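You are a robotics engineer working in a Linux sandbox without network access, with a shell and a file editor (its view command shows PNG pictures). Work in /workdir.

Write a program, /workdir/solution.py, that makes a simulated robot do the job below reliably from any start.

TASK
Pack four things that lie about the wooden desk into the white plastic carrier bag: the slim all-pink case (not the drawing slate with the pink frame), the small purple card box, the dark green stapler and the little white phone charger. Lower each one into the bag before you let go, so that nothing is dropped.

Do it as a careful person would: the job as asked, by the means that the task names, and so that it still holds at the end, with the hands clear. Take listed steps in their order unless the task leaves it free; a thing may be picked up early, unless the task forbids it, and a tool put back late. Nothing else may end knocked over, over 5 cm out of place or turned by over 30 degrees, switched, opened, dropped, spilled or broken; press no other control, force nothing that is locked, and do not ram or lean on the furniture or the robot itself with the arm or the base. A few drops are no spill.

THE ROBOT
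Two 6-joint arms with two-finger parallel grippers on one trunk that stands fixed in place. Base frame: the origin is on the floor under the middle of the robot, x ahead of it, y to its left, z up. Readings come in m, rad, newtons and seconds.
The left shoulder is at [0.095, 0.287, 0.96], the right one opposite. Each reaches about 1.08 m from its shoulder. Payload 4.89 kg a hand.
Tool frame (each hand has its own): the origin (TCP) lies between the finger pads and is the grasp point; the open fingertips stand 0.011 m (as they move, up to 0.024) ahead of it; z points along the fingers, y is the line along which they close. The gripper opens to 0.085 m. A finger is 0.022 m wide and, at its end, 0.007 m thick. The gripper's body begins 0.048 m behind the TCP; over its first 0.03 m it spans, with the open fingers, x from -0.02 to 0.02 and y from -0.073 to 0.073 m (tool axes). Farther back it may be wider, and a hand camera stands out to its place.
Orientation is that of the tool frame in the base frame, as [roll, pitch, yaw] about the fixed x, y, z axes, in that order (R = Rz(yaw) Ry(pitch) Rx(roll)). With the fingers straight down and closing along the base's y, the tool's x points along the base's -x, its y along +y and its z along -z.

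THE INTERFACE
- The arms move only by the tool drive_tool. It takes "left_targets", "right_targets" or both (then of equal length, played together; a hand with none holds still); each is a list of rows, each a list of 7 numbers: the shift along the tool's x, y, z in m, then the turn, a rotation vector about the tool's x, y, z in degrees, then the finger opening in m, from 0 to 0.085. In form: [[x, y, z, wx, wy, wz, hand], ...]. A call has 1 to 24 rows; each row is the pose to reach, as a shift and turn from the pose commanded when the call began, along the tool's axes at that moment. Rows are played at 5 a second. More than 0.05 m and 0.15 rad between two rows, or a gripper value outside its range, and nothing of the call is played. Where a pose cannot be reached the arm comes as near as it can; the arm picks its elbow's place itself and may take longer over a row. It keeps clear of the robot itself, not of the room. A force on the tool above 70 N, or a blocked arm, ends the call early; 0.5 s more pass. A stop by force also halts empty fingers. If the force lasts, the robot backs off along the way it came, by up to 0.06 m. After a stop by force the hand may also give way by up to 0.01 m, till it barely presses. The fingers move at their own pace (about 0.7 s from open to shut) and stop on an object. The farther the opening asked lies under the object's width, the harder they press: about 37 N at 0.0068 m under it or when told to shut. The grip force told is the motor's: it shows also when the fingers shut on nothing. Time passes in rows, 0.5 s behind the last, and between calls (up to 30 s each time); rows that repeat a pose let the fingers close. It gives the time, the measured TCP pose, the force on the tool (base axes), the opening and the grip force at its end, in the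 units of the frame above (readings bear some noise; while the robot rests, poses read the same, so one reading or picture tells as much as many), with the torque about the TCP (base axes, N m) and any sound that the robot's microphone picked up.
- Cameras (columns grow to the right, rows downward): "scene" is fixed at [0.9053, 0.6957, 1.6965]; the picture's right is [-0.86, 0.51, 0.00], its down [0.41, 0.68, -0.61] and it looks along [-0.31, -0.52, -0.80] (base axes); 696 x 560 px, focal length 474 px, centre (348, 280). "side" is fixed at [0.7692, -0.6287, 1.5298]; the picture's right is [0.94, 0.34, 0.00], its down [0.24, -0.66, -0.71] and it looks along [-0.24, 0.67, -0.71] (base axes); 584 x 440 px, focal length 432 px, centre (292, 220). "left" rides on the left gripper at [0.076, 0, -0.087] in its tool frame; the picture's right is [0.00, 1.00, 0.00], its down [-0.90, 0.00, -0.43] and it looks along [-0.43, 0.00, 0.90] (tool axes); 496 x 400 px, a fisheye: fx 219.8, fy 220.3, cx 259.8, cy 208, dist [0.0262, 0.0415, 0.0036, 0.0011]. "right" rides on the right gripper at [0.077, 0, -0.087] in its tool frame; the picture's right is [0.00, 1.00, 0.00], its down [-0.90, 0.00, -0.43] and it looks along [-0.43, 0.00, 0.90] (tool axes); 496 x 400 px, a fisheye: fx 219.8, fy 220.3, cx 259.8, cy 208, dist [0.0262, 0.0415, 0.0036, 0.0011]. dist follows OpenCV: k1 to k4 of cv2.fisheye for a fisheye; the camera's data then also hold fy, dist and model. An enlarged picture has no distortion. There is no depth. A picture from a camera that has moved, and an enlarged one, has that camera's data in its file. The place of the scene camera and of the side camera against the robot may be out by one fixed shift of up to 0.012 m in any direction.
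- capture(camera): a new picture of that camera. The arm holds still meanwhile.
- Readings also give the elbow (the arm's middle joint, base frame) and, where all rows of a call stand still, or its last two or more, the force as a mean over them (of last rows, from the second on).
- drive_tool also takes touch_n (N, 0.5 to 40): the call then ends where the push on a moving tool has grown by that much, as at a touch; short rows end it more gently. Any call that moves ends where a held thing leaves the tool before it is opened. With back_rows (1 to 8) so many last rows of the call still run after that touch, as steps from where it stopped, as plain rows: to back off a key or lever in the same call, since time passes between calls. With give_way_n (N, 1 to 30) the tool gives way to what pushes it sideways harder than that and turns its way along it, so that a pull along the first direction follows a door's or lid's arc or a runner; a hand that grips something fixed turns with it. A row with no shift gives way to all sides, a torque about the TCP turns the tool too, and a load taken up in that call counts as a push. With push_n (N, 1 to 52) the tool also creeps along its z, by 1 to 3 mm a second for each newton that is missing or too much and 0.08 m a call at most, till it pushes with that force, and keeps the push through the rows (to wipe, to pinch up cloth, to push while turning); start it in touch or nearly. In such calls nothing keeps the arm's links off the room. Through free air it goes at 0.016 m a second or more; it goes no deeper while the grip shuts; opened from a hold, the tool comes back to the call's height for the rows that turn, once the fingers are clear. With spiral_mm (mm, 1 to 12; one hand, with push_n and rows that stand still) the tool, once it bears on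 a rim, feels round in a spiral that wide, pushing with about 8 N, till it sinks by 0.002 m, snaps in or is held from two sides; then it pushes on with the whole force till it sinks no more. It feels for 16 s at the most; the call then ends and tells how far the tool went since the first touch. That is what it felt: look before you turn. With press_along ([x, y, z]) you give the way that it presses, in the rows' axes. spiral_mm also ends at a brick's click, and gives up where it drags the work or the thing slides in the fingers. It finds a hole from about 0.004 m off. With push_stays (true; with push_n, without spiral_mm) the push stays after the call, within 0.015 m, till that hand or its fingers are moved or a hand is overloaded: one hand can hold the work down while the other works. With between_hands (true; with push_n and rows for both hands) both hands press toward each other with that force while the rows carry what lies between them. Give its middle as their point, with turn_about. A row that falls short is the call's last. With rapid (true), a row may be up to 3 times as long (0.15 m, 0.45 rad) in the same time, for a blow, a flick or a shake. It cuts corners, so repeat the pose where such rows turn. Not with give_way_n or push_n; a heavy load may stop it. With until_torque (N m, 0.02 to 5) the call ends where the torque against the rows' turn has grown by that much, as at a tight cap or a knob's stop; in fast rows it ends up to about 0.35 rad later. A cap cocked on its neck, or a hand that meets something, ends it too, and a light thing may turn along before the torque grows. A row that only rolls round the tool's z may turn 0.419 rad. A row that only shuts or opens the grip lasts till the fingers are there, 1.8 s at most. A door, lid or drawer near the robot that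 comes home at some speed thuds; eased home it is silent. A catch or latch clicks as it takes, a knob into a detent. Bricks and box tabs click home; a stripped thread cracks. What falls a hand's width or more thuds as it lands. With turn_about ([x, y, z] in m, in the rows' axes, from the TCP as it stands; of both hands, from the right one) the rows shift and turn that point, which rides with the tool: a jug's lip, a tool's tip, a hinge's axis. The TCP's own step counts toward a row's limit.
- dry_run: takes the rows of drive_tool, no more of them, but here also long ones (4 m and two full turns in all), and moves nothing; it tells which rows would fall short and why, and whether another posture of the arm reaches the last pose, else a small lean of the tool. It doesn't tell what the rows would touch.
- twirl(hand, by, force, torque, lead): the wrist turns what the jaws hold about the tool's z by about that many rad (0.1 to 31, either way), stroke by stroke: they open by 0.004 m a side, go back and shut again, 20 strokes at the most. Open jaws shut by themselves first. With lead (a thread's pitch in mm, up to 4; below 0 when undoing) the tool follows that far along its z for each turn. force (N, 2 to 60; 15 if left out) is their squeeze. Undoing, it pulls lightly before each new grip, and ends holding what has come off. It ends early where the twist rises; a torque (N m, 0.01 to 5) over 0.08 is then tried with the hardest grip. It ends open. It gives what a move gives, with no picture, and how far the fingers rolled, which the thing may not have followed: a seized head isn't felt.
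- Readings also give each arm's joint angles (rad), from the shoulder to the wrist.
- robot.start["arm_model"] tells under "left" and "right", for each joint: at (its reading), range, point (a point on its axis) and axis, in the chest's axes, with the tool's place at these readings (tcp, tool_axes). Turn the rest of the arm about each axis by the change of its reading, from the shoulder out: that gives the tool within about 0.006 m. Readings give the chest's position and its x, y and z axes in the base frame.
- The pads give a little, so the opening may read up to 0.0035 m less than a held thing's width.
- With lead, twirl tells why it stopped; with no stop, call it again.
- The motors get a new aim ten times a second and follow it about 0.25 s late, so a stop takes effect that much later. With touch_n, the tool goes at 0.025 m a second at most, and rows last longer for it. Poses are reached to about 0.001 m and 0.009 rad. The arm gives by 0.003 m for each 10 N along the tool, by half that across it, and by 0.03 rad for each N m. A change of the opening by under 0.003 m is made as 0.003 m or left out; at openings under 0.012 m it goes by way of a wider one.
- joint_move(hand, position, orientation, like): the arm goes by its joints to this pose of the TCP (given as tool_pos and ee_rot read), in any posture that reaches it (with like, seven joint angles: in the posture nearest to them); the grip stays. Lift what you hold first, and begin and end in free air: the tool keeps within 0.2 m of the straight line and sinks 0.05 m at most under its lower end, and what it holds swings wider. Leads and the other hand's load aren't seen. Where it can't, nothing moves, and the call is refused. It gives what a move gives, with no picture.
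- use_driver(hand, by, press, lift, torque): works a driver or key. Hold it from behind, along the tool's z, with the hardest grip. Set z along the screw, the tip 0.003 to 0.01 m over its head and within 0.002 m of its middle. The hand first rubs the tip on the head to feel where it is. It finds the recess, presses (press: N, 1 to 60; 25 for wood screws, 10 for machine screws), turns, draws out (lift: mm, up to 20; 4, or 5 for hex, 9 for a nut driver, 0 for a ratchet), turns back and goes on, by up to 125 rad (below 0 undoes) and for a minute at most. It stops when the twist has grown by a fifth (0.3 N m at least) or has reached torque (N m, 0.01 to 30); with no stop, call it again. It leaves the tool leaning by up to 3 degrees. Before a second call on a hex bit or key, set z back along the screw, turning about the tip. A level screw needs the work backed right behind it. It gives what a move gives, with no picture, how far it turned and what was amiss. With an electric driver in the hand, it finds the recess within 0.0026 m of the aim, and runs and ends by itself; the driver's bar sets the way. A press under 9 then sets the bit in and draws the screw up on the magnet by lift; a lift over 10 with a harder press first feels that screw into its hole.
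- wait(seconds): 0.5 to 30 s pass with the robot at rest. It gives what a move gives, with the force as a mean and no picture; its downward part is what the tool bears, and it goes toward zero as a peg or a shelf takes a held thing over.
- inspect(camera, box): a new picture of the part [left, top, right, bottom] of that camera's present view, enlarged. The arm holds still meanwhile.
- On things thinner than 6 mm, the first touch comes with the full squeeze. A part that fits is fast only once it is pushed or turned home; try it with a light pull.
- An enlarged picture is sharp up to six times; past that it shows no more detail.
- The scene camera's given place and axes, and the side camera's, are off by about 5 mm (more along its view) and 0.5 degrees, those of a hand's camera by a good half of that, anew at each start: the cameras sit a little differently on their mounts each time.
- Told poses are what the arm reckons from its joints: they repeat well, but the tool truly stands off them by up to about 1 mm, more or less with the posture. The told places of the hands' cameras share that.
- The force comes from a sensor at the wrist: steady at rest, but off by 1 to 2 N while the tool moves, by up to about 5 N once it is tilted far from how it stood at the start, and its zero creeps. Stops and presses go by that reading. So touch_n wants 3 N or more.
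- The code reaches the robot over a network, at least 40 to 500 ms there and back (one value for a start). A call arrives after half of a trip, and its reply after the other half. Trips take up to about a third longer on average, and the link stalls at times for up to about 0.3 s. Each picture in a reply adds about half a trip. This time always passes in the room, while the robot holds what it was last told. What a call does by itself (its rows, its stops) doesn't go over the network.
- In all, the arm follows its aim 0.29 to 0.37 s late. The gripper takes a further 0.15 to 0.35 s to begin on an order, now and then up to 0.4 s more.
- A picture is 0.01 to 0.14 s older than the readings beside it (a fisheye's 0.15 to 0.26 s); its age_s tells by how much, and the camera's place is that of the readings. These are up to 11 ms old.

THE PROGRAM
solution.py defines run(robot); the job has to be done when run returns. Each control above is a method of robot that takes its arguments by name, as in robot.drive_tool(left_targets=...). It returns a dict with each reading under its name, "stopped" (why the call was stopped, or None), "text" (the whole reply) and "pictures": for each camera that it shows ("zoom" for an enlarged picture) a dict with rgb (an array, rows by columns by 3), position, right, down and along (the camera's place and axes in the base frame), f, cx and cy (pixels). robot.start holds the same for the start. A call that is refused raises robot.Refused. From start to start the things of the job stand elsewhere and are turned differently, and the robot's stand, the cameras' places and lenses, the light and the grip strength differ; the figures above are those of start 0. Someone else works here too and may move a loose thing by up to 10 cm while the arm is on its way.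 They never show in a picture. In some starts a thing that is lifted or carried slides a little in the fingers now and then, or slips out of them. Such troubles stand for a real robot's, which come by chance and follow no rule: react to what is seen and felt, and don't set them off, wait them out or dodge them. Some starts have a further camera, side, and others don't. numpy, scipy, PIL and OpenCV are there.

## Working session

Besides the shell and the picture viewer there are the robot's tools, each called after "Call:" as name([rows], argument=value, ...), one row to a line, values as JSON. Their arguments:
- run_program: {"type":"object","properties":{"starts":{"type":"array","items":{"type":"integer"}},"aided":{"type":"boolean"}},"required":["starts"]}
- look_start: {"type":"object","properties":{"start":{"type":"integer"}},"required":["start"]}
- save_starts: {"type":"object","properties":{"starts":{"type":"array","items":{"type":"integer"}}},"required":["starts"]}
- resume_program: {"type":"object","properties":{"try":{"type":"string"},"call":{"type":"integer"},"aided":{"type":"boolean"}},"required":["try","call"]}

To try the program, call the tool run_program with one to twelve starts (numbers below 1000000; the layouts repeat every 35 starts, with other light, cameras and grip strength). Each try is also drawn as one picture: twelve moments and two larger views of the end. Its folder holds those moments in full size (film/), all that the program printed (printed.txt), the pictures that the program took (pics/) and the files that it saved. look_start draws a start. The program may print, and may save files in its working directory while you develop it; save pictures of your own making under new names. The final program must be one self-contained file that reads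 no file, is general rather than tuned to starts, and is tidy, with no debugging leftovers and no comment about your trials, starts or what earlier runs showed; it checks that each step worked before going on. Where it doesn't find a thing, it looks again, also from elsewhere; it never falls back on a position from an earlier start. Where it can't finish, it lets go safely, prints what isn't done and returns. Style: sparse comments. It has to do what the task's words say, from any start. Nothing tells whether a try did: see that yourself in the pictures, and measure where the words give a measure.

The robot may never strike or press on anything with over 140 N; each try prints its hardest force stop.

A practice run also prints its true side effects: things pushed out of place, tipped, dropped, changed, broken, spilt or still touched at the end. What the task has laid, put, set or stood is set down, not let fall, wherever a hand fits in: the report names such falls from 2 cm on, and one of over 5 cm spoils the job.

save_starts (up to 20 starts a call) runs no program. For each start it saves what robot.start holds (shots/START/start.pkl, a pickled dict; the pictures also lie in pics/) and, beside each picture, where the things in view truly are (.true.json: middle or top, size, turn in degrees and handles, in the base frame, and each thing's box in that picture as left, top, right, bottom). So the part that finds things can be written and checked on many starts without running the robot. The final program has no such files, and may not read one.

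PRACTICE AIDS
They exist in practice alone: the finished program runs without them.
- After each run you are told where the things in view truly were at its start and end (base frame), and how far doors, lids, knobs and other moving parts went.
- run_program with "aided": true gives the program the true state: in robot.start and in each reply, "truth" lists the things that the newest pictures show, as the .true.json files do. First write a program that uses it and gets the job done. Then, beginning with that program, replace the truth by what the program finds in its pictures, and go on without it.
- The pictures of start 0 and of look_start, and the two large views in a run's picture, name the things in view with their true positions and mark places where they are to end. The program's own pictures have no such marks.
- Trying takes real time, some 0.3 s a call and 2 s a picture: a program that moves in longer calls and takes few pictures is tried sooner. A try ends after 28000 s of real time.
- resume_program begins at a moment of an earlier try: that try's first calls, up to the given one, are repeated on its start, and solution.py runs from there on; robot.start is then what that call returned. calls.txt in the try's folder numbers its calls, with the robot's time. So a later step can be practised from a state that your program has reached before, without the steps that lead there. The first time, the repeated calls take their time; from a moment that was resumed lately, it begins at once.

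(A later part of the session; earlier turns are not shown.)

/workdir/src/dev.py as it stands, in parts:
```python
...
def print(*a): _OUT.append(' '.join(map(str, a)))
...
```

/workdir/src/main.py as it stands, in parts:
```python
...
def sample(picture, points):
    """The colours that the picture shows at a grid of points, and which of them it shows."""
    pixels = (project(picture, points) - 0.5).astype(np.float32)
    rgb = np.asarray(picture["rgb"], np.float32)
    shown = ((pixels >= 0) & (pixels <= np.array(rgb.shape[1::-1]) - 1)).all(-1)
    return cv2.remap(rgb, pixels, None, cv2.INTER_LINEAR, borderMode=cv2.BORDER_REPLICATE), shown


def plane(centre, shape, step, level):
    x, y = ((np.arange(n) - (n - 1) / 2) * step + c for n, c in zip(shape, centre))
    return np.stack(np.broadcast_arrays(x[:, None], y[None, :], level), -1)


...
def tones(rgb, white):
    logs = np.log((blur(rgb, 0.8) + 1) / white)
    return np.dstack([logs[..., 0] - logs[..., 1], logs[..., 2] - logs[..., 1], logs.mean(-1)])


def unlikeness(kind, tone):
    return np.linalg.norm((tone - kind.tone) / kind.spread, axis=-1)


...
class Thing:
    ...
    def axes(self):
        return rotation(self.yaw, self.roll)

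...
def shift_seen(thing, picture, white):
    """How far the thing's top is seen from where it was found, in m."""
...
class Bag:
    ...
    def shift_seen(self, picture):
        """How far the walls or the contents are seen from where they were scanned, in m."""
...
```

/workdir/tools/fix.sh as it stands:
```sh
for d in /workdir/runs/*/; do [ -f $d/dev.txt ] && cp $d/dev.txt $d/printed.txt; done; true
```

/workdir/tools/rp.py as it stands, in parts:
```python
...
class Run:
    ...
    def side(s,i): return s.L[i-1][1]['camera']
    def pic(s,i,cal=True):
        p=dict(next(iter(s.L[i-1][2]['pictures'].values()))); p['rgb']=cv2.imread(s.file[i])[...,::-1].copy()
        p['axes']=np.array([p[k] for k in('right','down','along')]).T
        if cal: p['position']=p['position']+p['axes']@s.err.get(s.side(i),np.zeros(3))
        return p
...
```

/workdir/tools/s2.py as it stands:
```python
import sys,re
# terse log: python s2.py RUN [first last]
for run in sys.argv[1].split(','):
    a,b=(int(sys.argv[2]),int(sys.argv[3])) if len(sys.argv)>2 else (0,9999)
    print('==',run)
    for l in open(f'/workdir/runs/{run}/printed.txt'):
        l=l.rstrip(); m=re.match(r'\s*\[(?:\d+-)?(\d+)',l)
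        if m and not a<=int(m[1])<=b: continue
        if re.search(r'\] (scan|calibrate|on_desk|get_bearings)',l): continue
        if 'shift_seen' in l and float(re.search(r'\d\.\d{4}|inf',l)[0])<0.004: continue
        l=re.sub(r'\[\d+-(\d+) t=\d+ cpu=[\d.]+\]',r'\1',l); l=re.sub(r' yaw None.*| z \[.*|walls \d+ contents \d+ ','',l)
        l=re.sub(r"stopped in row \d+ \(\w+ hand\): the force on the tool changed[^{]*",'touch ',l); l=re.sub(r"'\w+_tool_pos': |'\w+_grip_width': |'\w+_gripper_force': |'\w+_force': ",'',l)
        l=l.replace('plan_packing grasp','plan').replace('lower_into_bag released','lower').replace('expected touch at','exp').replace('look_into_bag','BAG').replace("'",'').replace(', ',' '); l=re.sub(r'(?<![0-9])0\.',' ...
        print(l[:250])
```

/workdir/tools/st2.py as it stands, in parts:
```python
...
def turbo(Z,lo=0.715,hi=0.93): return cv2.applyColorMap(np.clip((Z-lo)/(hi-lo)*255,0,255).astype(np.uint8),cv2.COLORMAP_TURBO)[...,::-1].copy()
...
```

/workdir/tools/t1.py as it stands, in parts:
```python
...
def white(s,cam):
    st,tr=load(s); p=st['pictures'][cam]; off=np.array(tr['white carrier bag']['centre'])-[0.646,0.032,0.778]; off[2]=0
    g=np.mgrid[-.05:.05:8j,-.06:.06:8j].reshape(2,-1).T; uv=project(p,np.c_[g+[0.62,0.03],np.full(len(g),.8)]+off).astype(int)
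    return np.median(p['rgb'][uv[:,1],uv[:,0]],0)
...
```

Call:
run_program(starts=[37,38,39,40,41,42,43,44,45,46,47,48], aided=true)

```text
start 37: the program ran to its end; ended at 353 s after 195 calls; force stops 0; side effects: none; picture: runs/014_start37/film.png
truly, at the start (base frame, m): toy harmonica case middle [0.678, -0.18, 0.738], turned -90.0 degrees; white carrier bag middle [0.746, 0.032, 0.778]; card box middle [0.829, 0.55, 0.76], turned 39.0 degrees; stapler middle [0.73, 0.37, 0.762], turned -90.0 degrees; phone charger middle [0.823, -0.269, 0.736], turned -85.0 degrees
truly, at the end (base frame, m): toy harmonica case middle [0.708, -0.007, 0.74], turned -4.0 degrees; white carrier bag middle [0.744, 0.03, 0.775]; card box middle [0.732, 0.077, 0.74], turned -16.0 degrees; stapler middle [0.719, 0.069, 0.762], turned -151.0 degrees; phone charger middle [0.693, -0.003, 0.761], turned -107.0 degrees; laptop lid middle [0.811, 0.45, 0.747], turned to -0.0 degrees (shut 0.0, open 125.0); computer mouse middle [0.835, 0.365, 0.769], turned 70.0 degrees; laptop middle [0.815, 0.45, 0.733], turned -87.0 degrees; drawing slate middle [0.765, -0.195, 0.733], turned -82.0 degrees; eraser middle [0.91, -0.255, 0.805], turned -75.0 degrees; grey writing pad middle [0.75, -0.141, 0.726], turned -90.0 degrees; upper mini drawer middle [0.944, -0.265, 0.812], slid to 0.0 (shut 0.0, open 0.105)
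truly, parts that move: green stapler arm turns from 0 (shut) to 6 (open) degrees: -0 at the start, -0 to -0 on the way, -0 at the end; laptop lid turns from 0 (shut) to 125 (open) degrees: -0 at the start, -0 to -0 on the way, -0 at the end; upper mini drawer slides from 0 (shut) to 105 (open) mm: 0 at the start, 0 to 0 on the way, 0 at the end; lower mini drawer slides from 0 (shut) to 105 (open) mm: 0 at the start, 0 to 0 on the way, 0 at the end; torch button slides from 0 (shut) to 2 (open) mm: -0 at the start, -0 to -0 on the way, -0 at the end; top desk drawer slides from 0 (shut) to 292 (open) mm: 0 at the start, 0 to 0 on the way, 0 at the end
picks 4 failed 0 kept 0 All four things are in the bag.

start 38: the program ran to its end; ended at 311 s after 195 calls; force stops 0; side effects: none; picture: runs/014_start38/film.png
truly, at the start (base frame, m): toy harmonica case middle [0.578, -0.13, 0.738], turned -90.0 degrees; white carrier bag middle [0.646, 0.082, 0.778]; card box middle [0.759, 0.537, 0.76], turned 20.0 degrees; stapler middle [0.63, 0.42, 0.762], turned -90.0 degrees; phone charger middle [0.723, -0.219, 0.736], turned -85.0 degrees; green stapler arm middle [0.63, 0.417, 0.783], turned to -0.0 degrees (shut 0.0, open 6.0)
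truly, at the end (base frame, m): toy harmonica case middle [0.607, 0.054, 0.74], turned -3.0 degrees; white carrier bag middle [0.644, 0.084, 0.775]; card box middle [0.626, 0.129, 0.74], turned -7.0 degrees; stapler middle [0.617, 0.11, 0.762], turned -2.0 degrees; phone charger middle [0.6, 0.046, 0.761], turned -109.0 degrees; laptop lid middle [0.711, 0.5, 0.747], turned to -0.0 degrees (shut 0.0, open 125.0); computer mouse middle [0.735, 0.415, 0.769], turned 70.0 degrees; laptop middle [0.715, 0.5, 0.733], turned -87.0 degrees; eraser middle [0.81, -0.205, 0.805], turned -75.0 degrees; upper mini drawer middle [0.844, -0.215, 0.812], slid to 0.0 (shut 0.0, open 0.105); drawing slate middle [0.665, -0.145, 0.733], turned -82.0 degrees; mini drawer chest middle [0.85, -0.215, 0.792], turned -90.0 degrees; eraser middle [0.81, -0.225, 0.742], turned -75.0 degrees; grey writing pad middle [0.65, -0.091, 0.726], turned -90.0 degrees; lower mini drawer middle [0.844, -0.215, 0.749], slid to 0.0 (shut 0.0, open 0.105); hair claw middle [0.72, -0.655, 0.777], turned -140.0 degrees
truly, parts that move: green stapler arm turns from 0 (shut) to 6 (open) degrees: -0 at the start, -0 to -0 on the way, -0 at the end; laptop lid turns from 0 (shut) to 125 (open) degrees: -0 at the start, -0 to -0 on the way, -0 at the end; upper mini drawer slides from 0 (shut) to 105 (open) mm: 0 at the start, 0 to 0 on the way, 0 at the end; lower mini drawer slides from 0 (shut) to 105 (open) mm: 0 at the start, 0 to 0 on the way, 0 at the end; torch button slides from 0 (shut) to 2 (open) mm: -0 at the start, -0 to -0 on the way, -0 at the end; top desk drawer slides from 0 (shut) to 292 (open) mm: 0 at the start, 0 to 0 on the way, 0 at the end
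picks 4 failed 0 kept 0 All four things are in the bag.

start 39: the program ran to its end; ended at 553 s after 284 calls; force stops 0; side effects: none; picture: runs/014_start39/film.png
truly, at the start (base frame, m): toy harmonica case middle [0.628, -0.13, 0.738], turned -90.0 degrees; white carrier bag middle [0.696, 0.082, 0.778]; card box middle [0.713, 0.578, 0.76], turned -132.0 degrees; stapler middle [0.68, 0.42, 0.762], turned -90.0 degrees; phone charger middle [0.643, -0.224, 0.736], turned -101.0 degrees; green stapler arm middle [0.68, 0.417, 0.783], turned to -0.0 degrees (shut 0.0, open 6.0)
truly, at the end (base frame, m): toy harmonica case middle [0.662, 0.046, 0.74], turned -3.0 degrees; white carrier bag middle [0.694, 0.081, 0.776]; card box middle [0.681, 0.12, 0.74], turned 163.0 degrees; stapler middle [0.665, 0.111, 0.762], turned 16.0 degrees; phone charger middle [0.648, 0.051, 0.761], turned -92.0 degrees; laptop lid middle [0.761, 0.5, 0.747], turned to -0.0 degrees (shut 0.0, open 125.0); computer mouse middle [0.785, 0.415, 0.769], turned 70.0 degrees; laptop middle [0.765, 0.5, 0.733], turned -87.0 degrees; drawing slate middle [0.715, -0.145, 0.733], turned -82.0 degrees; eraser middle [0.86, -0.205, 0.805], turned -75.0 degrees; upper mini drawer middle [0.894, -0.215, 0.812], slid to 0.0 (shut 0.0, open 0.105); grey writing pad middle [0.7, -0.091, 0.726], turned -90.0 degrees; eraser middle [0.86, -0.225, 0.742], turned -75.0 degrees; mini drawer chest middle [0.9, -0.215, 0.792], turned -90.0 degrees; hair claw middle [0.77, -0.655, 0.777], turned -140.0 degrees; lower mini drawer middle [0.894, -0.215, 0.749], slid to 0.0 (shut 0.0, open 0.105)
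truly, parts that move: green stapler arm turns from 0 (shut) to 6 (open) degrees: -0 at the start, -0 to -0 on the way, -0 at the end; laptop lid turns from 0 (shut) to 125 (open) degrees: -0 at the start, -0 to -0 on the way, -0 at the end; upper mini drawer slides from 0 (shut) to 105 (open) mm: 0 at the start, 0 to 0 on the way, 0 at the end; lower mini drawer slides from 0 (shut) to 105 (open) mm: 0 at the start, 0 to 0 on the way, 0 at the end; torch button slides from 0 (shut) to 2 (open) mm: -0 at the start, -0 to -0 on the way, -0 at the end; top desk drawer slides from 0 (shut) to 292 (open) mm: 0 at the start, 0 to 0 on the way, 0 at the end
picks 6 failed 0 kept 2 All four things are in the bag.

start 40: the program ran to its end; ended at 368 s after 196 calls; force stops 0; side effects: none; picture: runs/014_start40/film.png
truly, at the start (base frame, m): toy harmonica case middle [0.628, -0.18, 0.738], turned -90.0 degrees; white carrier bag middle [0.696, 0.032, 0.778]; card box middle [0.742, 0.485, 0.76], turned 162.0 degrees; stapler middle [0.68, 0.37, 0.762], turned -90.0 degrees; phone charger middle [0.773, -0.269, 0.736], turned -85.0 degrees; green stapler arm middle [0.68, 0.367, 0.783], turned to -0.0 degrees (shut 0.0, open 6.0); computer mouse middle [0.785, 0.365, 0.769], turned 70.0 degrees; laptop lid middle [0.761, 0.45, 0.747], turned to -0.0 degrees (shut 0.0, open 125.0)
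truly, at the end (base frame, m): toy harmonica case middle [0.656, -0.007, 0.74], turned 6.0 degrees; white carrier bag middle [0.694, 0.031, 0.776]; card box middle [0.681, 0.071, 0.74], turned 168.0 degrees; stapler middle [0.671, 0.069, 0.762], turned -151.0 degrees; phone charger middle [0.64, -0.005, 0.761], turned -116.0 degrees; laptop lid middle [0.761, 0.45, 0.747], turned to -0.0 degrees (shut 0.0, open 125.0); computer mouse middle [0.785, 0.365, 0.769], turned 70.0 degrees; laptop middle [0.765, 0.45, 0.733], turned -87.0 degrees; drawing slate middle [0.717, -0.195, 0.733], turned -82.0 degrees; eraser middle [0.86, -0.255, 0.805], turned -75.0 degrees; upper mini drawer middle [0.894, -0.265, 0.812], slid to 0.0 (shut 0.0, open 0.105); grey writing pad middle [0.702, -0.141, 0.726], turned -90.0 degrees; eraser middle [0.86, -0.275, 0.742], turned -75.0 degrees; mini drawer chest middle [0.9, -0.265, 0.792], turned -90.0 degrees; hair claw middle [0.77, -0.705, 0.777], turned -140.0 degrees; lower mini drawer middle [0.894, -0.265, 0.749], slid to 0.0 (shut 0.0, open 0.105)
truly, parts that move: green stapler arm turns from 0 (shut) to 6 (open) degrees: -0 at the start, -0 to -0 on the way, -0 at the end; laptop lid turns from 0 (shut) to 125 (open) degrees: -0 at the start, -0 to -0 on the way, -0 at the end; upper mini drawer slides from 0 (shut) to 105 (open) mm: 0 at the start, 0 to 0 on the way, 0 at the end; lower mini drawer slides from 0 (shut) to 105 (open) mm: 0 at the start, 0 to 0 on the way, 0 at the end; torch button slides from 0 (shut) to 2 (open) mm: -0 at the start, -0 to -0 on the way, -0 at the end; top desk drawer slides from 0 (shut) to 292 (open) mm: 0 at the start, 0 to 0 on the way, 0 at the end
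picks 4 failed 0 kept 0 All four things are in the bag.

start 41: the program ran to its end; ended at 388 s after 223 calls; force stops 0; side effects: none; picture: runs/014_start41/film.png
truly, at the start (base frame, m): toy harmonica case middle [0.628, -0.18, 0.738], turned -90.0 degrees; white carrier bag middle [0.696, 0.032, 0.778]; card box middle [0.716, 0.578, 0.76], turned 142.0 degrees; stapler middle [0.832, 0.51, 0.762], turned -101.0 degrees; phone charger middle [0.645, -0.278, 0.736], turned 95.0 degrees; grey writing pad middle [0.7, -0.141, 0.726], turned -90.0 degrees; drawing slate middle [0.715, -0.195, 0.733], turned -82.0 degrees; laptop lid middle [0.761, 0.45, 0.747], turned to -0.0 degrees (shut 0.0, open 125.0); computer mouse middle [0.785, 0.365, 0.769], turned 70.0 degrees
truly, at the end (base frame, m): toy harmonica case middle [0.658, -0.005, 0.74], turned -6.0 degrees; white carrier bag middle [0.694, 0.031, 0.776]; card box middle [0.681, 0.074, 0.74], turned 164.0 degrees; stapler middle [0.667, 0.078, 0.762], turned -162.0 degrees; phone charger middle [0.626, 0.008, 0.761], turned 54.0 degrees; laptop lid middle [0.761, 0.45, 0.747], turned to -0.0 degrees (shut 0.0, open 125.0); computer mouse middle [0.785, 0.365, 0.769], turned 70.0 degrees; laptop middle [0.765, 0.45, 0.733], turned -87.0 degrees; drawing slate middle [0.715, -0.195, 0.733], turned -82.0 degrees; eraser middle [0.86, -0.255, 0.805], turned -75.0 degrees; upper mini drawer middle [0.894, -0.265, 0.812], slid to 0.0 (shut 0.0, open 0.105); grey writing pad middle [0.7, -0.141, 0.726], turned -90.0 degrees; eraser middle [0.86, -0.275, 0.742], turned -75.0 degrees; mini drawer chest middle [0.9, -0.265, 0.792], turned -90.0 degrees; lower mini drawer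 middle [0.894, -0.265, 0.749], slid to 0.0 (shut 0.0, open 0.105); hair claw middle [0.77, -0.705, 0.777], turned -140.0 degrees
truly, parts that move: laptop lid turns from 0 (shut) to 125 (open) degrees: -0 at the start, -0 to -0 on the way, -0 at the end; green stapler arm turns from 0 (shut) to 6 (open) degrees: -0 at the start, -0 to -0 on the way, -0 at the end; upper mini drawer slides from 0 (shut) to 105 (open) mm: 0 at the start, 0 to 0 on the way, 0 at the end; lower mini drawer slides from 0 (shut) to 105 (open) mm: 0 at the start, 0 to 0 on the way, 0 at the end; torch button slides from 0 (shut) to 2 (open) mm: -0 at the start, -0 to -0 on the way, -0 at the end; top desk drawer slides from 0 (shut) to 292 (open) mm: 0 at the start, 0 to 0 on the way, 0 at the end
picks 4 failed 1 kept 0 All four things are in the bag.

start 42: the program ran to its end; ended at 440 s after 223 calls; force stops 0; side effects: none; picture: runs/014_start42/film.png
truly, at the start (base frame, m): toy harmonica case middle [0.628, -0.18, 0.738], turned -90.0 degrees; white carrier bag middle [0.696, 0.032, 0.778]; card box middle [0.705, 0.578, 0.76], turned 35.0 degrees; stapler middle [0.68, 0.37, 0.762], turned -90.0 degrees; phone charger middle [0.72, -0.282, 0.736], turned -90.0 degrees; green stapler arm middle [0.68, 0.367, 0.783], turned to -0.0 degrees (shut 0.0, open 6.0); computer mouse middle [0.785, 0.365, 0.769], turned 70.0 degrees; laptop lid middle [0.761, 0.45, 0.747], turned to -0.0 degrees (shut 0.0, open 125.0); laptop middle [0.765, 0.45, 0.733], turned -87.0 degrees
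truly, at the end (base frame, m): toy harmonica case middle [0.659, 0.001, 0.74], turned -11.0 degrees; white carrier bag middle [0.694, 0.033, 0.776]; card box middle [0.679, 0.071, 0.74], turned -16.0 degrees; stapler middle [0.67, 0.069, 0.762], turned -151.0 degrees; phone charger middle [0.651, 0.0, 0.761], turned -108.0 degrees; laptop lid middle [0.761, 0.45, 0.747], turned to -0.0 degrees (shut 0.0, open 125.0); computer mouse middle [0.785, 0.365, 0.769], turned 70.0 degrees; laptop middle [0.765, 0.45, 0.733], turned -87.0 degrees; drawing slate middle [0.715, -0.195, 0.733], turned -82.0 degrees; eraser middle [0.86, -0.255, 0.805], turned -75.0 degrees; upper mini drawer middle [0.894, -0.265, 0.812], slid to 0.0 (shut 0.0, open 0.105); grey writing pad middle [0.7, -0.141, 0.726], turned -90.0 degrees; eraser middle [0.86, -0.275, 0.742], turned -75.0 degrees; mini drawer chest middle [0.9, -0.265, 0.792], turned -90.0 degrees; lower mini drawer middle [0.894, -0.265, 0.749], slid to 0.0 (shut 0.0, open 0.105); hair claw middle [0.77, -0.705, 0.777], turned -140.0 degrees
truly, parts that move: green stapler arm turns from 0 (shut) to 6 (open) degrees: -0 at the start, -0 to -0 on the way, -0 at the end; laptop lid turns from 0 (shut) to 125 (open) degrees: -0 at the start, -0 to -0 on the way, -0 at the end; upper mini drawer slides from 0 (shut) to 105 (open) mm: 0 at the start, 0 to 0 on the way, 0 at the end; lower mini drawer slides from 0 (shut) to 105 (open) mm: 0 at the start, 0 to 0 on the way, 0 at the end; torch button slides from 0 (shut) to 2 (open) mm: -0 at the start, -0 to -0 on the way, -0 at the end; top desk drawer slides from 0 (shut) to 292 (open) mm: 0 at the start, 0 to 0 on the way, 0 at the end
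picks 4 failed 1 kept 0 All four things are in the bag.

start 43: the program ran to its end; ended at 429 s after 196 calls; force stops 0; side effects: none; picture: runs/014_start43/film.png
truly, at the start (base frame, m): toy harmonica case middle [0.628, -0.18, 0.738], turned -90.0 degrees; white carrier bag middle [0.696, 0.032, 0.778]; card box middle [0.7, 0.547, 0.76], turned -54.0 degrees; stapler middle [0.68, 0.37, 0.762], turned -90.0 degrees; phone charger middle [0.773, -0.269, 0.736], turned -85.0 degrees; drawing slate middle [0.715, -0.195, 0.733], turned -82.0 degrees; grey writing pad middle [0.7, -0.141, 0.726], turned -90.0 degrees
truly, at the end (base frame, m): toy harmonica case middle [0.661, 0.001, 0.74], turned 7.0 degrees; white carrier bag middle [0.694, 0.032, 0.776]; card box middle [0.682, 0.079, 0.74], turned -15.0 degrees; stapler middle [0.666, 0.072, 0.762], turned -160.0 degrees; phone charger middle [0.649, -0.004, 0.761], turned -106.0 degrees; laptop lid middle [0.761, 0.45, 0.747], turned to -0.0 degrees (shut 0.0, open 125.0); computer mouse middle [0.785, 0.365, 0.769], turned 70.0 degrees; laptop middle [0.765, 0.45, 0.733], turned -87.0 degrees; drawing slate middle [0.715, -0.195, 0.733], turned -82.0 degrees; eraser middle [0.86, -0.255, 0.805], turned -75.0 degrees; upper mini drawer middle [0.894, -0.265, 0.812], slid to 0.0 (shut 0.0, open 0.105); grey writing pad middle [0.7, -0.141, 0.726], turned -90.0 degrees; eraser middle [0.86, -0.275, 0.742], turned -75.0 degrees; mini drawer chest middle [0.9, -0.265, 0.792], turned -90.0 degrees; hair claw middle [0.77, -0.705, 0.777], turned -140.0 degrees; lower mini drawer middle [0.894, -0.265, 0.749], slid to 0.0 (shut 0.0, open 0.105)
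truly, parts that move: green stapler arm turns from 0 (shut) to 6 (open) degrees: -0 at the start, -0 to -0 on the way, -0 at the end; laptop lid turns from 0 (shut) to 125 (open) degrees: -0 at the start, -0 to -0 on the way, -0 at the end; upper mini drawer slides from 0 (shut) to 105 (open) mm: 0 at the start, 0 to 0 on the way, 0 at the end; lower mini drawer slides from 0 (shut) to 105 (open) mm: 0 at the start, 0 to 0 on the way, 0 at the end; torch button slides from 0 (shut) to 2 (open) mm: -0 at the start, -0 to -0 on the way, -0 at the end; top desk drawer slides from 0 (shut) to 292 (open) mm: 0 at the start, 0 to 0 on the way, 0 at the end
picks 4 failed 0 kept 0 All four things are in the bag.

start 44: the program ran to its end; ended at 353 s after 197 calls; force stops 0; side effects: none; picture: runs/014_start44/film.png
truly, at the start (base frame, m): toy harmonica case middle [0.628, -0.18, 0.738], turned -90.0 degrees; white carrier bag middle [0.696, 0.032, 0.778]; card box middle [0.822, 0.508, 0.76], turned 180.0 degrees; stapler middle [0.74, 0.507, 0.762], turned -98.0 degrees; phone charger middle [0.773, -0.269, 0.736], turned -85.0 degrees
truly, at the end (base frame, m): toy harmonica case middle [0.661, -0.003, 0.74], turned 2.0 degrees; white carrier bag middle [0.694, 0.032, 0.776]; card box middle [0.68, 0.076, 0.74], turned 163.0 degrees; stapler middle [0.673, 0.061, 0.762], turned 148.0 degrees; phone charger middle [0.647, 0.001, 0.761], turned -111.0 degrees; laptop lid middle [0.761, 0.45, 0.747], turned to -0.0 degrees (shut 0.0, open 125.0); computer mouse middle [0.785, 0.365, 0.769], turned 70.0 degrees; laptop middle [0.765, 0.45, 0.733], turned -87.0 degrees; drawing slate middle [0.713, -0.195, 0.733], turned -82.0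 degrees; upper mini drawer middle [0.894, -0.265, 0.812], slid to 0.0 (shut 0.0, open 0.105); grey writing pad middle [0.697, -0.141, 0.726], turned -90.0 degrees; eraser middle [0.86, -0.275, 0.742], turned -75.0 degrees; mini drawer chest middle [0.9, -0.265, 0.792], turned -90.0 degrees; lower mini drawer middle [0.894, -0.265, 0.749], slid to 0.0 (shut 0.0, open 0.105); hair claw middle [0.77, -0.705, 0.777], turned -140.0 degrees
truly, parts that move: green stapler arm turns from 0 (shut) to 6 (open) degrees: -0 at the start, -0 to -0 on the way, -0 at the end; laptop lid turns from 0 (shut) to 125 (open) degrees: -0 at the start, -0 to -0 on the way, -0 at the end; upper mini drawer slides from 0 (shut) to 105 (open) mm: 0 at the start, 0 to 0 on the way, 0 at the end; lower mini drawer slides from 0 (shut) to 105 (open) mm: 0 at the start, 0 to 0 on the way, 0 at the end; torch button slides from 0 (shut) to 2 (open) mm: -0 at the start, -0 to -0 on the way, -0 at the end; top desk drawer slides from 0 (shut) to 292 (open) mm: 0 at the start, 0 to 0 on the way, 0 at the end
picks 4 failed 0 kept 0 All four things are in the bag.

start 45: the program ran to its end; ended at 401 s after 195 calls; force stops 0; side effects: none; picture: runs/014_start45/film.png
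truly, at the start (base frame, m): toy harmonica case middle [0.578, -0.18, 0.738], turned -90.0 degrees; white carrier bag middle [0.646, 0.032, 0.778]; card box middle [0.705, 0.535, 0.76], turned 152.0 degrees; stapler middle [0.63, 0.37, 0.762], turned -90.0 degrees; phone charger middle [0.645, -0.281, 0.736], turned -71.0 degrees
truly, at the end (base frame, m): toy harmonica case middle [0.613, -0.001, 0.74], turned -4.0 degrees; white carrier bag middle [0.643, 0.031, 0.776]; card box middle [0.631, 0.076, 0.74], turned 163.0 degrees; stapler middle [0.615, 0.066, 0.762], turned -161.0 degrees; phone charger middle [0.59, 0.003, 0.761], turned -93.0 degrees; laptop lid middle [0.711, 0.45, 0.747], turned to -0.0 degrees (shut 0.0, open 125.0); computer mouse middle [0.735, 0.365, 0.769], turned 70.0 degrees; laptop middle [0.715, 0.45, 0.733], turned -87.0 degrees; eraser middle [0.81, -0.255, 0.805], turned -75.0 degrees; upper mini drawer middle [0.844, -0.265, 0.812], slid to 0.0 (shut 0.0, open 0.105); drawing slate middle [0.665, -0.195, 0.733], turned -82.0 degrees; mini drawer chest middle [0.85, -0.265, 0.792], turned -90.0 degrees; eraser middle [0.81, -0.275, 0.742], turned -75.0 degrees; grey writing pad middle [0.65, -0.141, 0.726], turned -90.0 degrees; lower mini drawer middle [0.844, -0.265, 0.749], slid to 0.0 (shut 0.0, open 0.105); hair claw middle [0.72, -0.705, 0.777], turned -140.0 degrees
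truly, parts that move: green stapler arm turns from 0 (shut) to 6 (open) degrees: -0 at the start, -0 to -0 on the way, -0 at the end; laptop lid turns from 0 (shut) to 125 (open) degrees: -0 at the start, -0 to -0 on the way, -0 at the end; upper mini drawer slides from 0 (shut) to 105 (open) mm: 0 at the start, 0 to 0 on the way, 0 at the end; lower mini drawer slides from 0 (shut) to 105 (open) mm: 0 at the start, 0 to 0 on the way, 0 at the end; torch button slides from 0 (shut) to 2 (open) mm: -0 at the start, -0 to -0 on the way, -0 at the end; top desk drawer slides from 0 (shut) to 292 (open) mm: 0 at the start, 0 to 0 on the way, 0 at the end
picks 4 failed 0 kept 0 All four things are in the bag.

start 46: the program ran to its end; ended at 390 s after 196 calls; force stops 0; side effects: none; picture: runs/014_start46/film.png
truly, at the start (base frame, m): toy harmonica case middle [0.578, -0.18, 0.738], turned -90.0 degrees; white carrier bag middle [0.646, 0.032, 0.778]; card box middle [0.776, 0.554, 0.76], turned 28.0 degrees; stapler middle [0.621, 0.349, 0.762], turned 97.0 degrees; phone charger middle [0.723, -0.269, 0.736], turned -85.0 degrees; green stapler arm middle [0.621, 0.352, 0.783], turned to -0.0 degrees (shut 0.0, open 6.0); computer mouse middle [0.735, 0.365, 0.769], turned 70.0 degrees
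truly, at the end (base frame, m): toy harmonica case middle [0.609, 0.001, 0.74], turned -2.0 degrees; white carrier bag middle [0.644, 0.031, 0.776]; card box middle [0.632, 0.076, 0.74], turned -16.0 degrees; stapler middle [0.619, 0.072, 0.762], turned -153.0 degrees; phone charger middle [0.596, -0.003, 0.761], turned -98.0 degrees; laptop lid middle [0.711, 0.45, 0.747], turned to -0.0 degrees (shut 0.0, open 125.0); computer mouse middle [0.735, 0.365, 0.769], turned 70.0 degrees; laptop middle [0.715, 0.45, 0.733], turned -87.0 degrees; eraser middle [0.81, -0.255, 0.805], turned -75.0 degrees; upper mini drawer middle [0.844, -0.265, 0.812], slid to 0.0 (shut 0.0, open 0.105); drawing slate middle [0.665, -0.195, 0.733], turned -82.0 degrees; mini drawer chest middle [0.85, -0.265, 0.792], turned -90.0 degrees; eraser middle [0.81, -0.275, 0.742], turned -75.0 degrees; grey writing pad middle [0.65, -0.141, 0.726], turned -90.0 degrees; lower mini drawer middle [0.844, -0.265, 0.749], slid to 0.0 (shut 0.0, open 0.105); school book middle [0.69, 0.485, 0.628], turned 2.0 degrees
truly, parts that move: green stapler arm turns from 0 (shut) to 6 (open) degrees: -0 at the start, -0 to -0 on the way, -0 at the end; laptop lid turns from 0 (shut) to 125 (open) degrees: -0 at the start, -0 to -0 on the way, -0 at the end; upper mini drawer slides from 0 (shut) to 105 (open) mm: 0 at the start, 0 to 0 on the way, 0 at the end; lower mini drawer slides from 0 (shut) to 105 (open) mm: 0 at the start, 0 to 0 on the way, 0 at the end; torch button slides from 0 (shut) to 2 (open) mm: -0 at the start, -0 to -0 on the way, -0 at the end; top desk drawer slides from 0 (shut) to 292 (open) mm: 0 at the start, 0 to 0 on the way, 0 at the end; keyboard tray slides from 0 (shut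) to 240 (open) mm: 0 at the start, 0 to 0 on the way, 0 at the end
picks 4 failed 0 kept 0 All four things are in the bag.

start 47: the program ran to its end; ended at 352 s after 197 calls; force stops 0; side effects: none; picture: runs/014_start47/film.png
truly, at the start (base frame, m): toy harmonica case middle [0.628, -0.13, 0.738], turned -90.0 degrees; white carrier bag middle [0.696, 0.082, 0.778]; card box middle [0.695, 0.575, 0.76], turned -168.0 degrees; stapler middle [0.68, 0.42, 0.762], turned -90.0 degrees; phone charger middle [0.773, -0.219, 0.736], turned -85.0 degrees
truly, at the end (base frame, m): toy harmonica case middle [0.661, 0.049, 0.74], turned -1.0 degrees; white carrier bag middle [0.694, 0.082, 0.776]; card box middle [0.68, 0.122, 0.74], turned 164.0 degrees; stapler middle [0.667, 0.111, 0.762], turned -161.0 degrees; phone charger middle [0.655, 0.049, 0.761], turned -96.0 degrees; laptop lid middle [0.761, 0.5, 0.747], turned to -0.0 degrees (shut 0.0, open 125.0); computer mouse middle [0.785, 0.415, 0.769], turned 70.0 degrees; laptop middle [0.765, 0.5, 0.733], turned -87.0 degrees; drawing slate middle [0.715, -0.145, 0.733], turned -82.0 degrees; eraser middle [0.86, -0.205, 0.805], turned -75.0 degrees; upper mini drawer middle [0.894, -0.215, 0.812], slid to 0.0 (shut 0.0, open 0.105); grey writing pad middle [0.7, -0.091, 0.726], turned -90.0 degrees; eraser middle [0.86, -0.225, 0.742], turned -75.0 degrees; mini drawer chest middle [0.9, -0.215, 0.792], turned -90.0 degrees; lower mini drawer middle [0.894, -0.215, 0.749], slid to 0.0 (shut 0.0, open 0.105); hair claw middle [0.77, -0.655, 0.777], turned -140.0 degrees
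truly, parts that move: green stapler arm turns from 0 (shut) to 6 (open) degrees: -0 at the start, -0 to -0 on the way, -0 at the end; laptop lid turns from 0 (shut) to 125 (open) degrees: -0 at the start, -0 to -0 on the way, -0 at the end; upper mini drawer slides from 0 (shut) to 105 (open) mm: 0 at the start, 0 to 0 on the way, 0 at the end; lower mini drawer slides from 0 (shut) to 105 (open) mm: 0 at the start, 0 to 0 on the way, 0 at the end; torch button slides from 0 (shut) to 2 (open) mm: -0 at the start, -0 to -0 on the way, -0 at the end; top desk drawer slides from 0 (shut) to 292 (open) mm: 0 at the start, 0 to 0 on the way, 0 at the end
picks 4 failed 0 kept 0 All four things are in the bag.

start 48: the program ran to its end; ended at 468 s after 222 calls; force stops 0; side effects: none; picture: runs/014_start48/film.png
truly, at the start (base frame, m): toy harmonica case middle [0.628, -0.18, 0.738], turned -90.0 degrees; white carrier bag middle [0.696, 0.032, 0.778]; card box middle [0.7, 0.554, 0.76], turned 137.0 degrees; stapler middle [0.68, 0.37, 0.762], turned -90.0 degrees; phone charger middle [0.773, -0.269, 0.736], turned -85.0 degrees
truly, at the end (base frame, m): toy harmonica case middle [0.662, 0.001, 0.74], turned 6.0 degrees; white carrier bag middle [0.692, 0.038, 0.773]; card box middle [0.683, 0.08, 0.74], turned 164.0 degrees; stapler middle [0.676, 0.077, 0.762], turned 23.0 degrees; phone charger middle [0.646, -0.002, 0.761], turned -109.0 degrees; laptop lid middle [0.761, 0.45, 0.747], turned to -0.0 degrees (shut 0.0, open 125.0); computer mouse middle [0.785, 0.365, 0.769], turned 70.0 degrees; laptop middle [0.765, 0.45, 0.733], turned -87.0 degrees; drawing slate middle [0.715, -0.195, 0.733], turned -82.0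 degrees; eraser middle [0.86, -0.255, 0.805], turned -75.0 degrees; upper mini drawer middle [0.894, -0.265, 0.812], slid to 0.0 (shut 0.0, open 0.105); grey writing pad middle [0.7, -0.141, 0.726], turned -90.0 degrees; eraser middle [0.86, -0.275, 0.742], turned -75.0 degrees; mini drawer chest middle [0.9, -0.265, 0.792], turned -90.0 degrees; hair claw middle [0.77, -0.705, 0.777], turned -140.0 degrees; lower mini drawer middle [0.894, -0.265, 0.749], slid to 0.0 (shut 0.0, open 0.105)
truly, parts that move: green stapler arm turns from 0 (shut) to 6 (open) degrees: -0 at the start, -0 to -0 on the way, -0 at the end; laptop lid turns from 0 (shut) to 125 (open) degrees: -0 at the start, -0 to -0 on the way, -0 at the end; upper mini drawer slides from 0 (shut) to 105 (open) mm: 0 at the start, 0 to 0 on the way, 0 at the end; lower mini drawer slides from 0 (shut) to 105 (open) mm: 0 at the start, 0 to 0 on the way, 0 at the end; torch button slides from 0 (shut) to 2 (open) mm: -0 at the start, -0 to -0 on the way, -0 at the end; top desk drawer slides from 0 (shut) to 292 (open) mm: 0 at the start, 0 to 0 on the way, 0 at the end
picks 4 failed 1 kept 0 All four things are in the bag.
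```

```bash
cd /workdir && sh tools/fix.sh; python tools/s2.py 014_start39 | cut -c1-190 | grep -v "BAG mouth"; for s in 41 42 48; do python tools/s2.py 014_start$s | cut -c1-190 | grep -B3 -A2 "pick False"; echo; done
```

```text
== 014_start39
58 plan yaw .84 tilt .0 open .076 tips [.0 .0 .003] cost .2 | spot [.681 .12 .741] yaw -.30 roll .35 cost 7.7 risk 3.6 clr {wall: [21 24 37 19 14 12] cont: [52 999 46 45 118 39]}
65 pick True width .0602 at [.7136 .5792 .7932] TRUE [.713 .579 .78] yaw -132.0 tilt 1
  [71] STOP touch {[.6784 .1127 .7606] [.2 .0 .9] .0602 43.4}
74 lower True exp [.6787 .1125 .7613] TRUE [.681 .12 .74] yaw 162.0 tilt 0
95 plan yaw -1.57 tilt .1 open .055 tips [-.03 .0 .0045] cost 5.9 | spot [.664 .046 .735] yaw .00 roll -.21 cost 13.3 risk 4.9 clr {wall: [15 17 36 28 18 13] cont: [9 999 95 79 96 8]}
102 pick True width .0365 at [.6293 -.1041 .773] TRUE [.627 -.13 .758] yaw -89.0 tilt 0
  [109] STOP touch {[.637 .0509 .7581] [.3 .3 1.4] .0358 43.5}
112 lower True exp [.6369 .0516 .7607] TRUE [.662 .045 .74] yaw -1.0 tilt 0
132 plan yaw -.20 tilt .0 open .050 tips [.0 .0 .003] cost .2 | spot [.641 .048 .755] yaw .00 roll -.21 cost 10.3 risk 2.5 clr {wall: [14 13 41 47 37 24]}
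139 pick True width .0339 at [.6356 -.2239 .7699] TRUE [.642 -.225 .755] yaw -102.0 tilt 0
148 lower True exp [.641 .0532 .7806] TRUE [.648 .05 .761] yaw -91.0 tilt 0
169 plan yaw 1.57 tilt .0 open .046 tips [-.0075 .0 .018] cost .9 | spot [.666 .114 .751] yaw .30 roll .21 cost 32.3 risk 9.6 clr {wall: [11 12 35 27 55 10] cont: [999 9 106 105 98 14]}
176 pick True width .0269 at [.6795 .4121 .8148] TRUE [.676 .474 .781] yaw -87.0 tilt 0
179 shift_seen inf of [.6807 .0683 .9771] TRUE [.733 .086 .984] yaw -159.0 tilt 12
179 lower False exp [.6618 .1038 .7916] TRUE [.733 .086 .984] yaw -159.0 tilt 12
  [185] STOP touch {[.6801 .4125 .7953] [.5 .6 -.3] .0269 43.7}
187 empty_hand [.0368 .0413]
218 plan yaw -1.52 tilt .0 open .046 tips [-.0075 .0 .018] cost .9 | spot [.666 .113 .754] yaw .30 roll .21 cost 35.2 risk 9.9 clr {wall: [12 20 35 27 55 8] cont: [999 9 108 107 98 13]}
225 pick True width .0269 at [.6767 .4823 .8123] TRUE [.676 .475 .782] yaw -87.0 tilt 0
228 shift_seen inf of [.6802 .0672 .9806] TRUE [.679 .065 .995] yaw 17.0 tilt 12
228 lower False exp [.6613 .1027 .7954] TRUE [.679 .065 .995] yaw 17.0 tilt 12
  [234] STOP touch {[.677 .4828 .7926] [.1 .4 .7] .0269 44.1}
236 empty_hand [.0378 .0413]
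257 plan yaw -1.51 tilt -.1 open .046 tips [.0 .0 .0188] cost .6 | spot [.665 .115 .754] yaw .30 roll .28 cost 32.8 risk 9.2 clr {wall: [17 12 43 26 50 8] cont: [999 11 102 105 92 15]}
264 pick True width .0269 at [.6773 .4772 .8136] TRUE [.676 .476 .782] yaw -86.0 tilt 0
273 lower True exp [.6664 .1034 .7942] TRUE [.665 .111 .762] yaw 16.0 tilt 0
All four things are in the bag.
48 BAG mouth [.653 .027] top .914 seen [] TRUE [.696 .032 .778]
58 plan yaw -.66 tilt .0 open .076 tips [.0 .0 .003] cost .1 | spot [.681 .072 .741] yaw -.30 roll .35 cost 8.2 risk 4.2 clr {wall: [21 26 39 20 14 11] cont: [54 999 46 44 120 39]}
  [63] STOP touch {[.7175 .5791 .7841] [.5 -.8 1.2] .0763 .8}
63 pick False width .0763 at [.7175 .5791 .7841] TRUE [.732 .528 .76] yaw 141.0 tilt 0
85 plan yaw -.69 tilt .0 open .076 tips [.0 .0 .003] cost .1 | spot [.681 .072 .741] yaw -.30 roll .35 cost 8.3 risk 4.2 clr {wall: [21 26 39 20 14 11] cont: [54 999 46 44 120 39]}
92 pick True width .0599 at [.7322 .5281 .7937] TRUE [.732 .528 .78] yaw 141.0 tilt 0

48 BAG mouth [.652 .028] top .913 seen [] TRUE [.696 .032 .778]
58 plan yaw .62 tilt .0 open .076 tips [.0075 .0 .003] cost .7 | spot [.68 .074 .737] yaw -.30 roll .35 cost 7.9 risk 3.3 clr {wall: [14 24 32 14 17 15] cont: [47 999 41 43 113 39]}
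  [63] STOP touch {[.7125 .5822 .7841] [-1.1 .8 2.8] .0765 .5}
63 pick False width .0765 at [.7125 .5822 .7841] TRUE [.706 .524 .76] yaw 37.0 tilt 0
85 plan yaw .64 tilt .0 open .076 tips [.0075 .0 .003] cost .7 | spot [.68 .074 .737] yaw -.30 roll .35 cost 7.9 risk 3.3 clr {wall: [14 24 32 14 17 15] cont: [47 999 41 43 113 39]}
92 pick True width .06 at [.7115 .5277 .7932] TRUE [.706 .523 .78] yaw 37.0 tilt 0

48 BAG mouth [.651 .03] top .914 seen [] TRUE [.696 .032 .778]
58 plan yaw -.74 tilt .0 open .076 tips [.0 .0 .003] cost .2 | spot [.681 .076 .74] yaw -.30 roll .35 cost 8.2 risk 4.1 clr {wall: [18 31 34 19 16 13]}
  [63] STOP touch {[.7001 .5549 .7845] [.2 .8 1.0] .0763 .4}
63 pick False width .0763 at [.7001 .5549 .7845] TRUE [.726 .502 .76] yaw 127.0 tilt 0
85 plan yaw -.93 tilt .0 open .076 tips [.0 .0 .003] cost .2 | spot [.681 .076 .74] yaw -.30 roll .35 cost 8.1 risk 4.1 clr {wall: [18 31 34 19 16 13]}
92 pick True width .0601 at [.7252 .5027 .7911] TRUE [.725 .502 .78] yaw 127.0 tilt 0
```

```bash
cd /workdir/tools && cat > t28.py <<'EOF'
from rp import *
from dataclasses import replace
tiles=[]
for a in sys.argv[1:]:
    name,i=a.split(':'); i=int(i); r=Run(name); p=r.pic(i); w=r.white[r.side(i)]
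    L=r.txt.split('\n'); j=[n for n,l in enumerate(L) if l.startswith(f'[{i}-{i}') and 'shift_seen' in l and 'BAG' not in l][0]
    foot=np.array(eval(re.search(r'of (\[.*?\])',L[j])[1])); pl=[l for l in L[:j] if 'plan_packing' in l][-1]; od=[l for l in L[:j] if 'on_desk' in l][-1]
    k=[k for k in M.KINDS if 'on_desk '+k.name in od][0]; yaw,roll=map(float,re.search(r'spot .*? yaw (\S+) roll (\S+)',pl).groups())
    th=M.Thing(k,foot,yaw,np.array(k.size),roll=roll); length,width,height=th.size
    grid=M.plane((0,0),(round(length/.001)+60,round(width/.001)+60),.001,height-k.rounding); rgb,_=M.sample(p,foot+grid@th.axes.T)
    t=M.tones(rgb,w); u=M.unlikeness(k,t); print(a,M.shift_seen(th,p,w),np.percentile(t[34:-34,34:-34].reshape(-1,3),[10,50,90],axis=0).round(2).T.tolist())
    z=lambda a:cv2.resize(a,(207,400))
    tiles.append(np.hstack([p['rgb'][:,100:420],z(np.clip(rgb,0,255).astype(np.uint8)),z(turbo(u,lo=0,hi=3.4))]))
cv2.imwrite('/workdir/viz/a.png',np.vstack(tiles)[...,::-1])
EOF
python t28.py 014_start39:228 014_start39:179; cd ..; for r in runs/01[124]_*; do grep -E "shift_seen" $r/printed.txt | grep -v BAG | sed -E 's/.*shift_seen (\S+) of \[\S+ \S+ (0\..).*/\1/' | sed 's/0.0000/0/; s/^0\.0//' | tr '\n' ' '; echo -n "| "; done
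```

```text
014_start39:228 inf [[-0.29, -0.25, -0.2], [-0.09, -0.06, -0.03], [-1.63, -1.37, -1.02]]
014_start39:179 inf [[-0.28, -0.2, 0.0], [-0.1, -0.05, 0.03], [-1.66, -1.41, 0.07]]
0 0 0 0 0 0 0 022 | 0 0 0 010 0 030 040 | 0 032 0 0 0 0 0 | 0 0 010 014 0 0 020 | 0 0 0 0 0 0 0 | 0 0 010 0 014 0 0 010 | 0 0 0 0 0 0 0 | 0 0 0 0 0 0 0 0 0 0 | 0 0 0 028 0 010 080 | 0 0 0 0 0 0 010 | 0 0 0 0 0 0 0 0 | 0 0 0 0 0 0 0 | 0 0 0 010 0 0 0 | 0 0 0 0 0 0 0 | 0 0 0 0 0 0 0 | 0 0 0 0 0 0 0 | 0 0 0 010 0 0 010 | 0 0 0 022 0 0 010 | 0 0 0 0 0 0 010 | 0 0 0 010 0 0 030 | 0 0 0 0 0 0 inf 0 inf 0 0 | 0 0 0 040 0 0 061 | 0 0 0 0 032 0 0 0 | 0 0 0 010 0 0 0 014 | 0 0 0 014 0 0 042 | 0 0 020 010 0 0 0 | 0 0 0 0 0 0 020 | 0 0 0 020 0 0 020 | 0 0 0 0 0 0 0 | 0 0 0 010 0 0 0 0 | 
```

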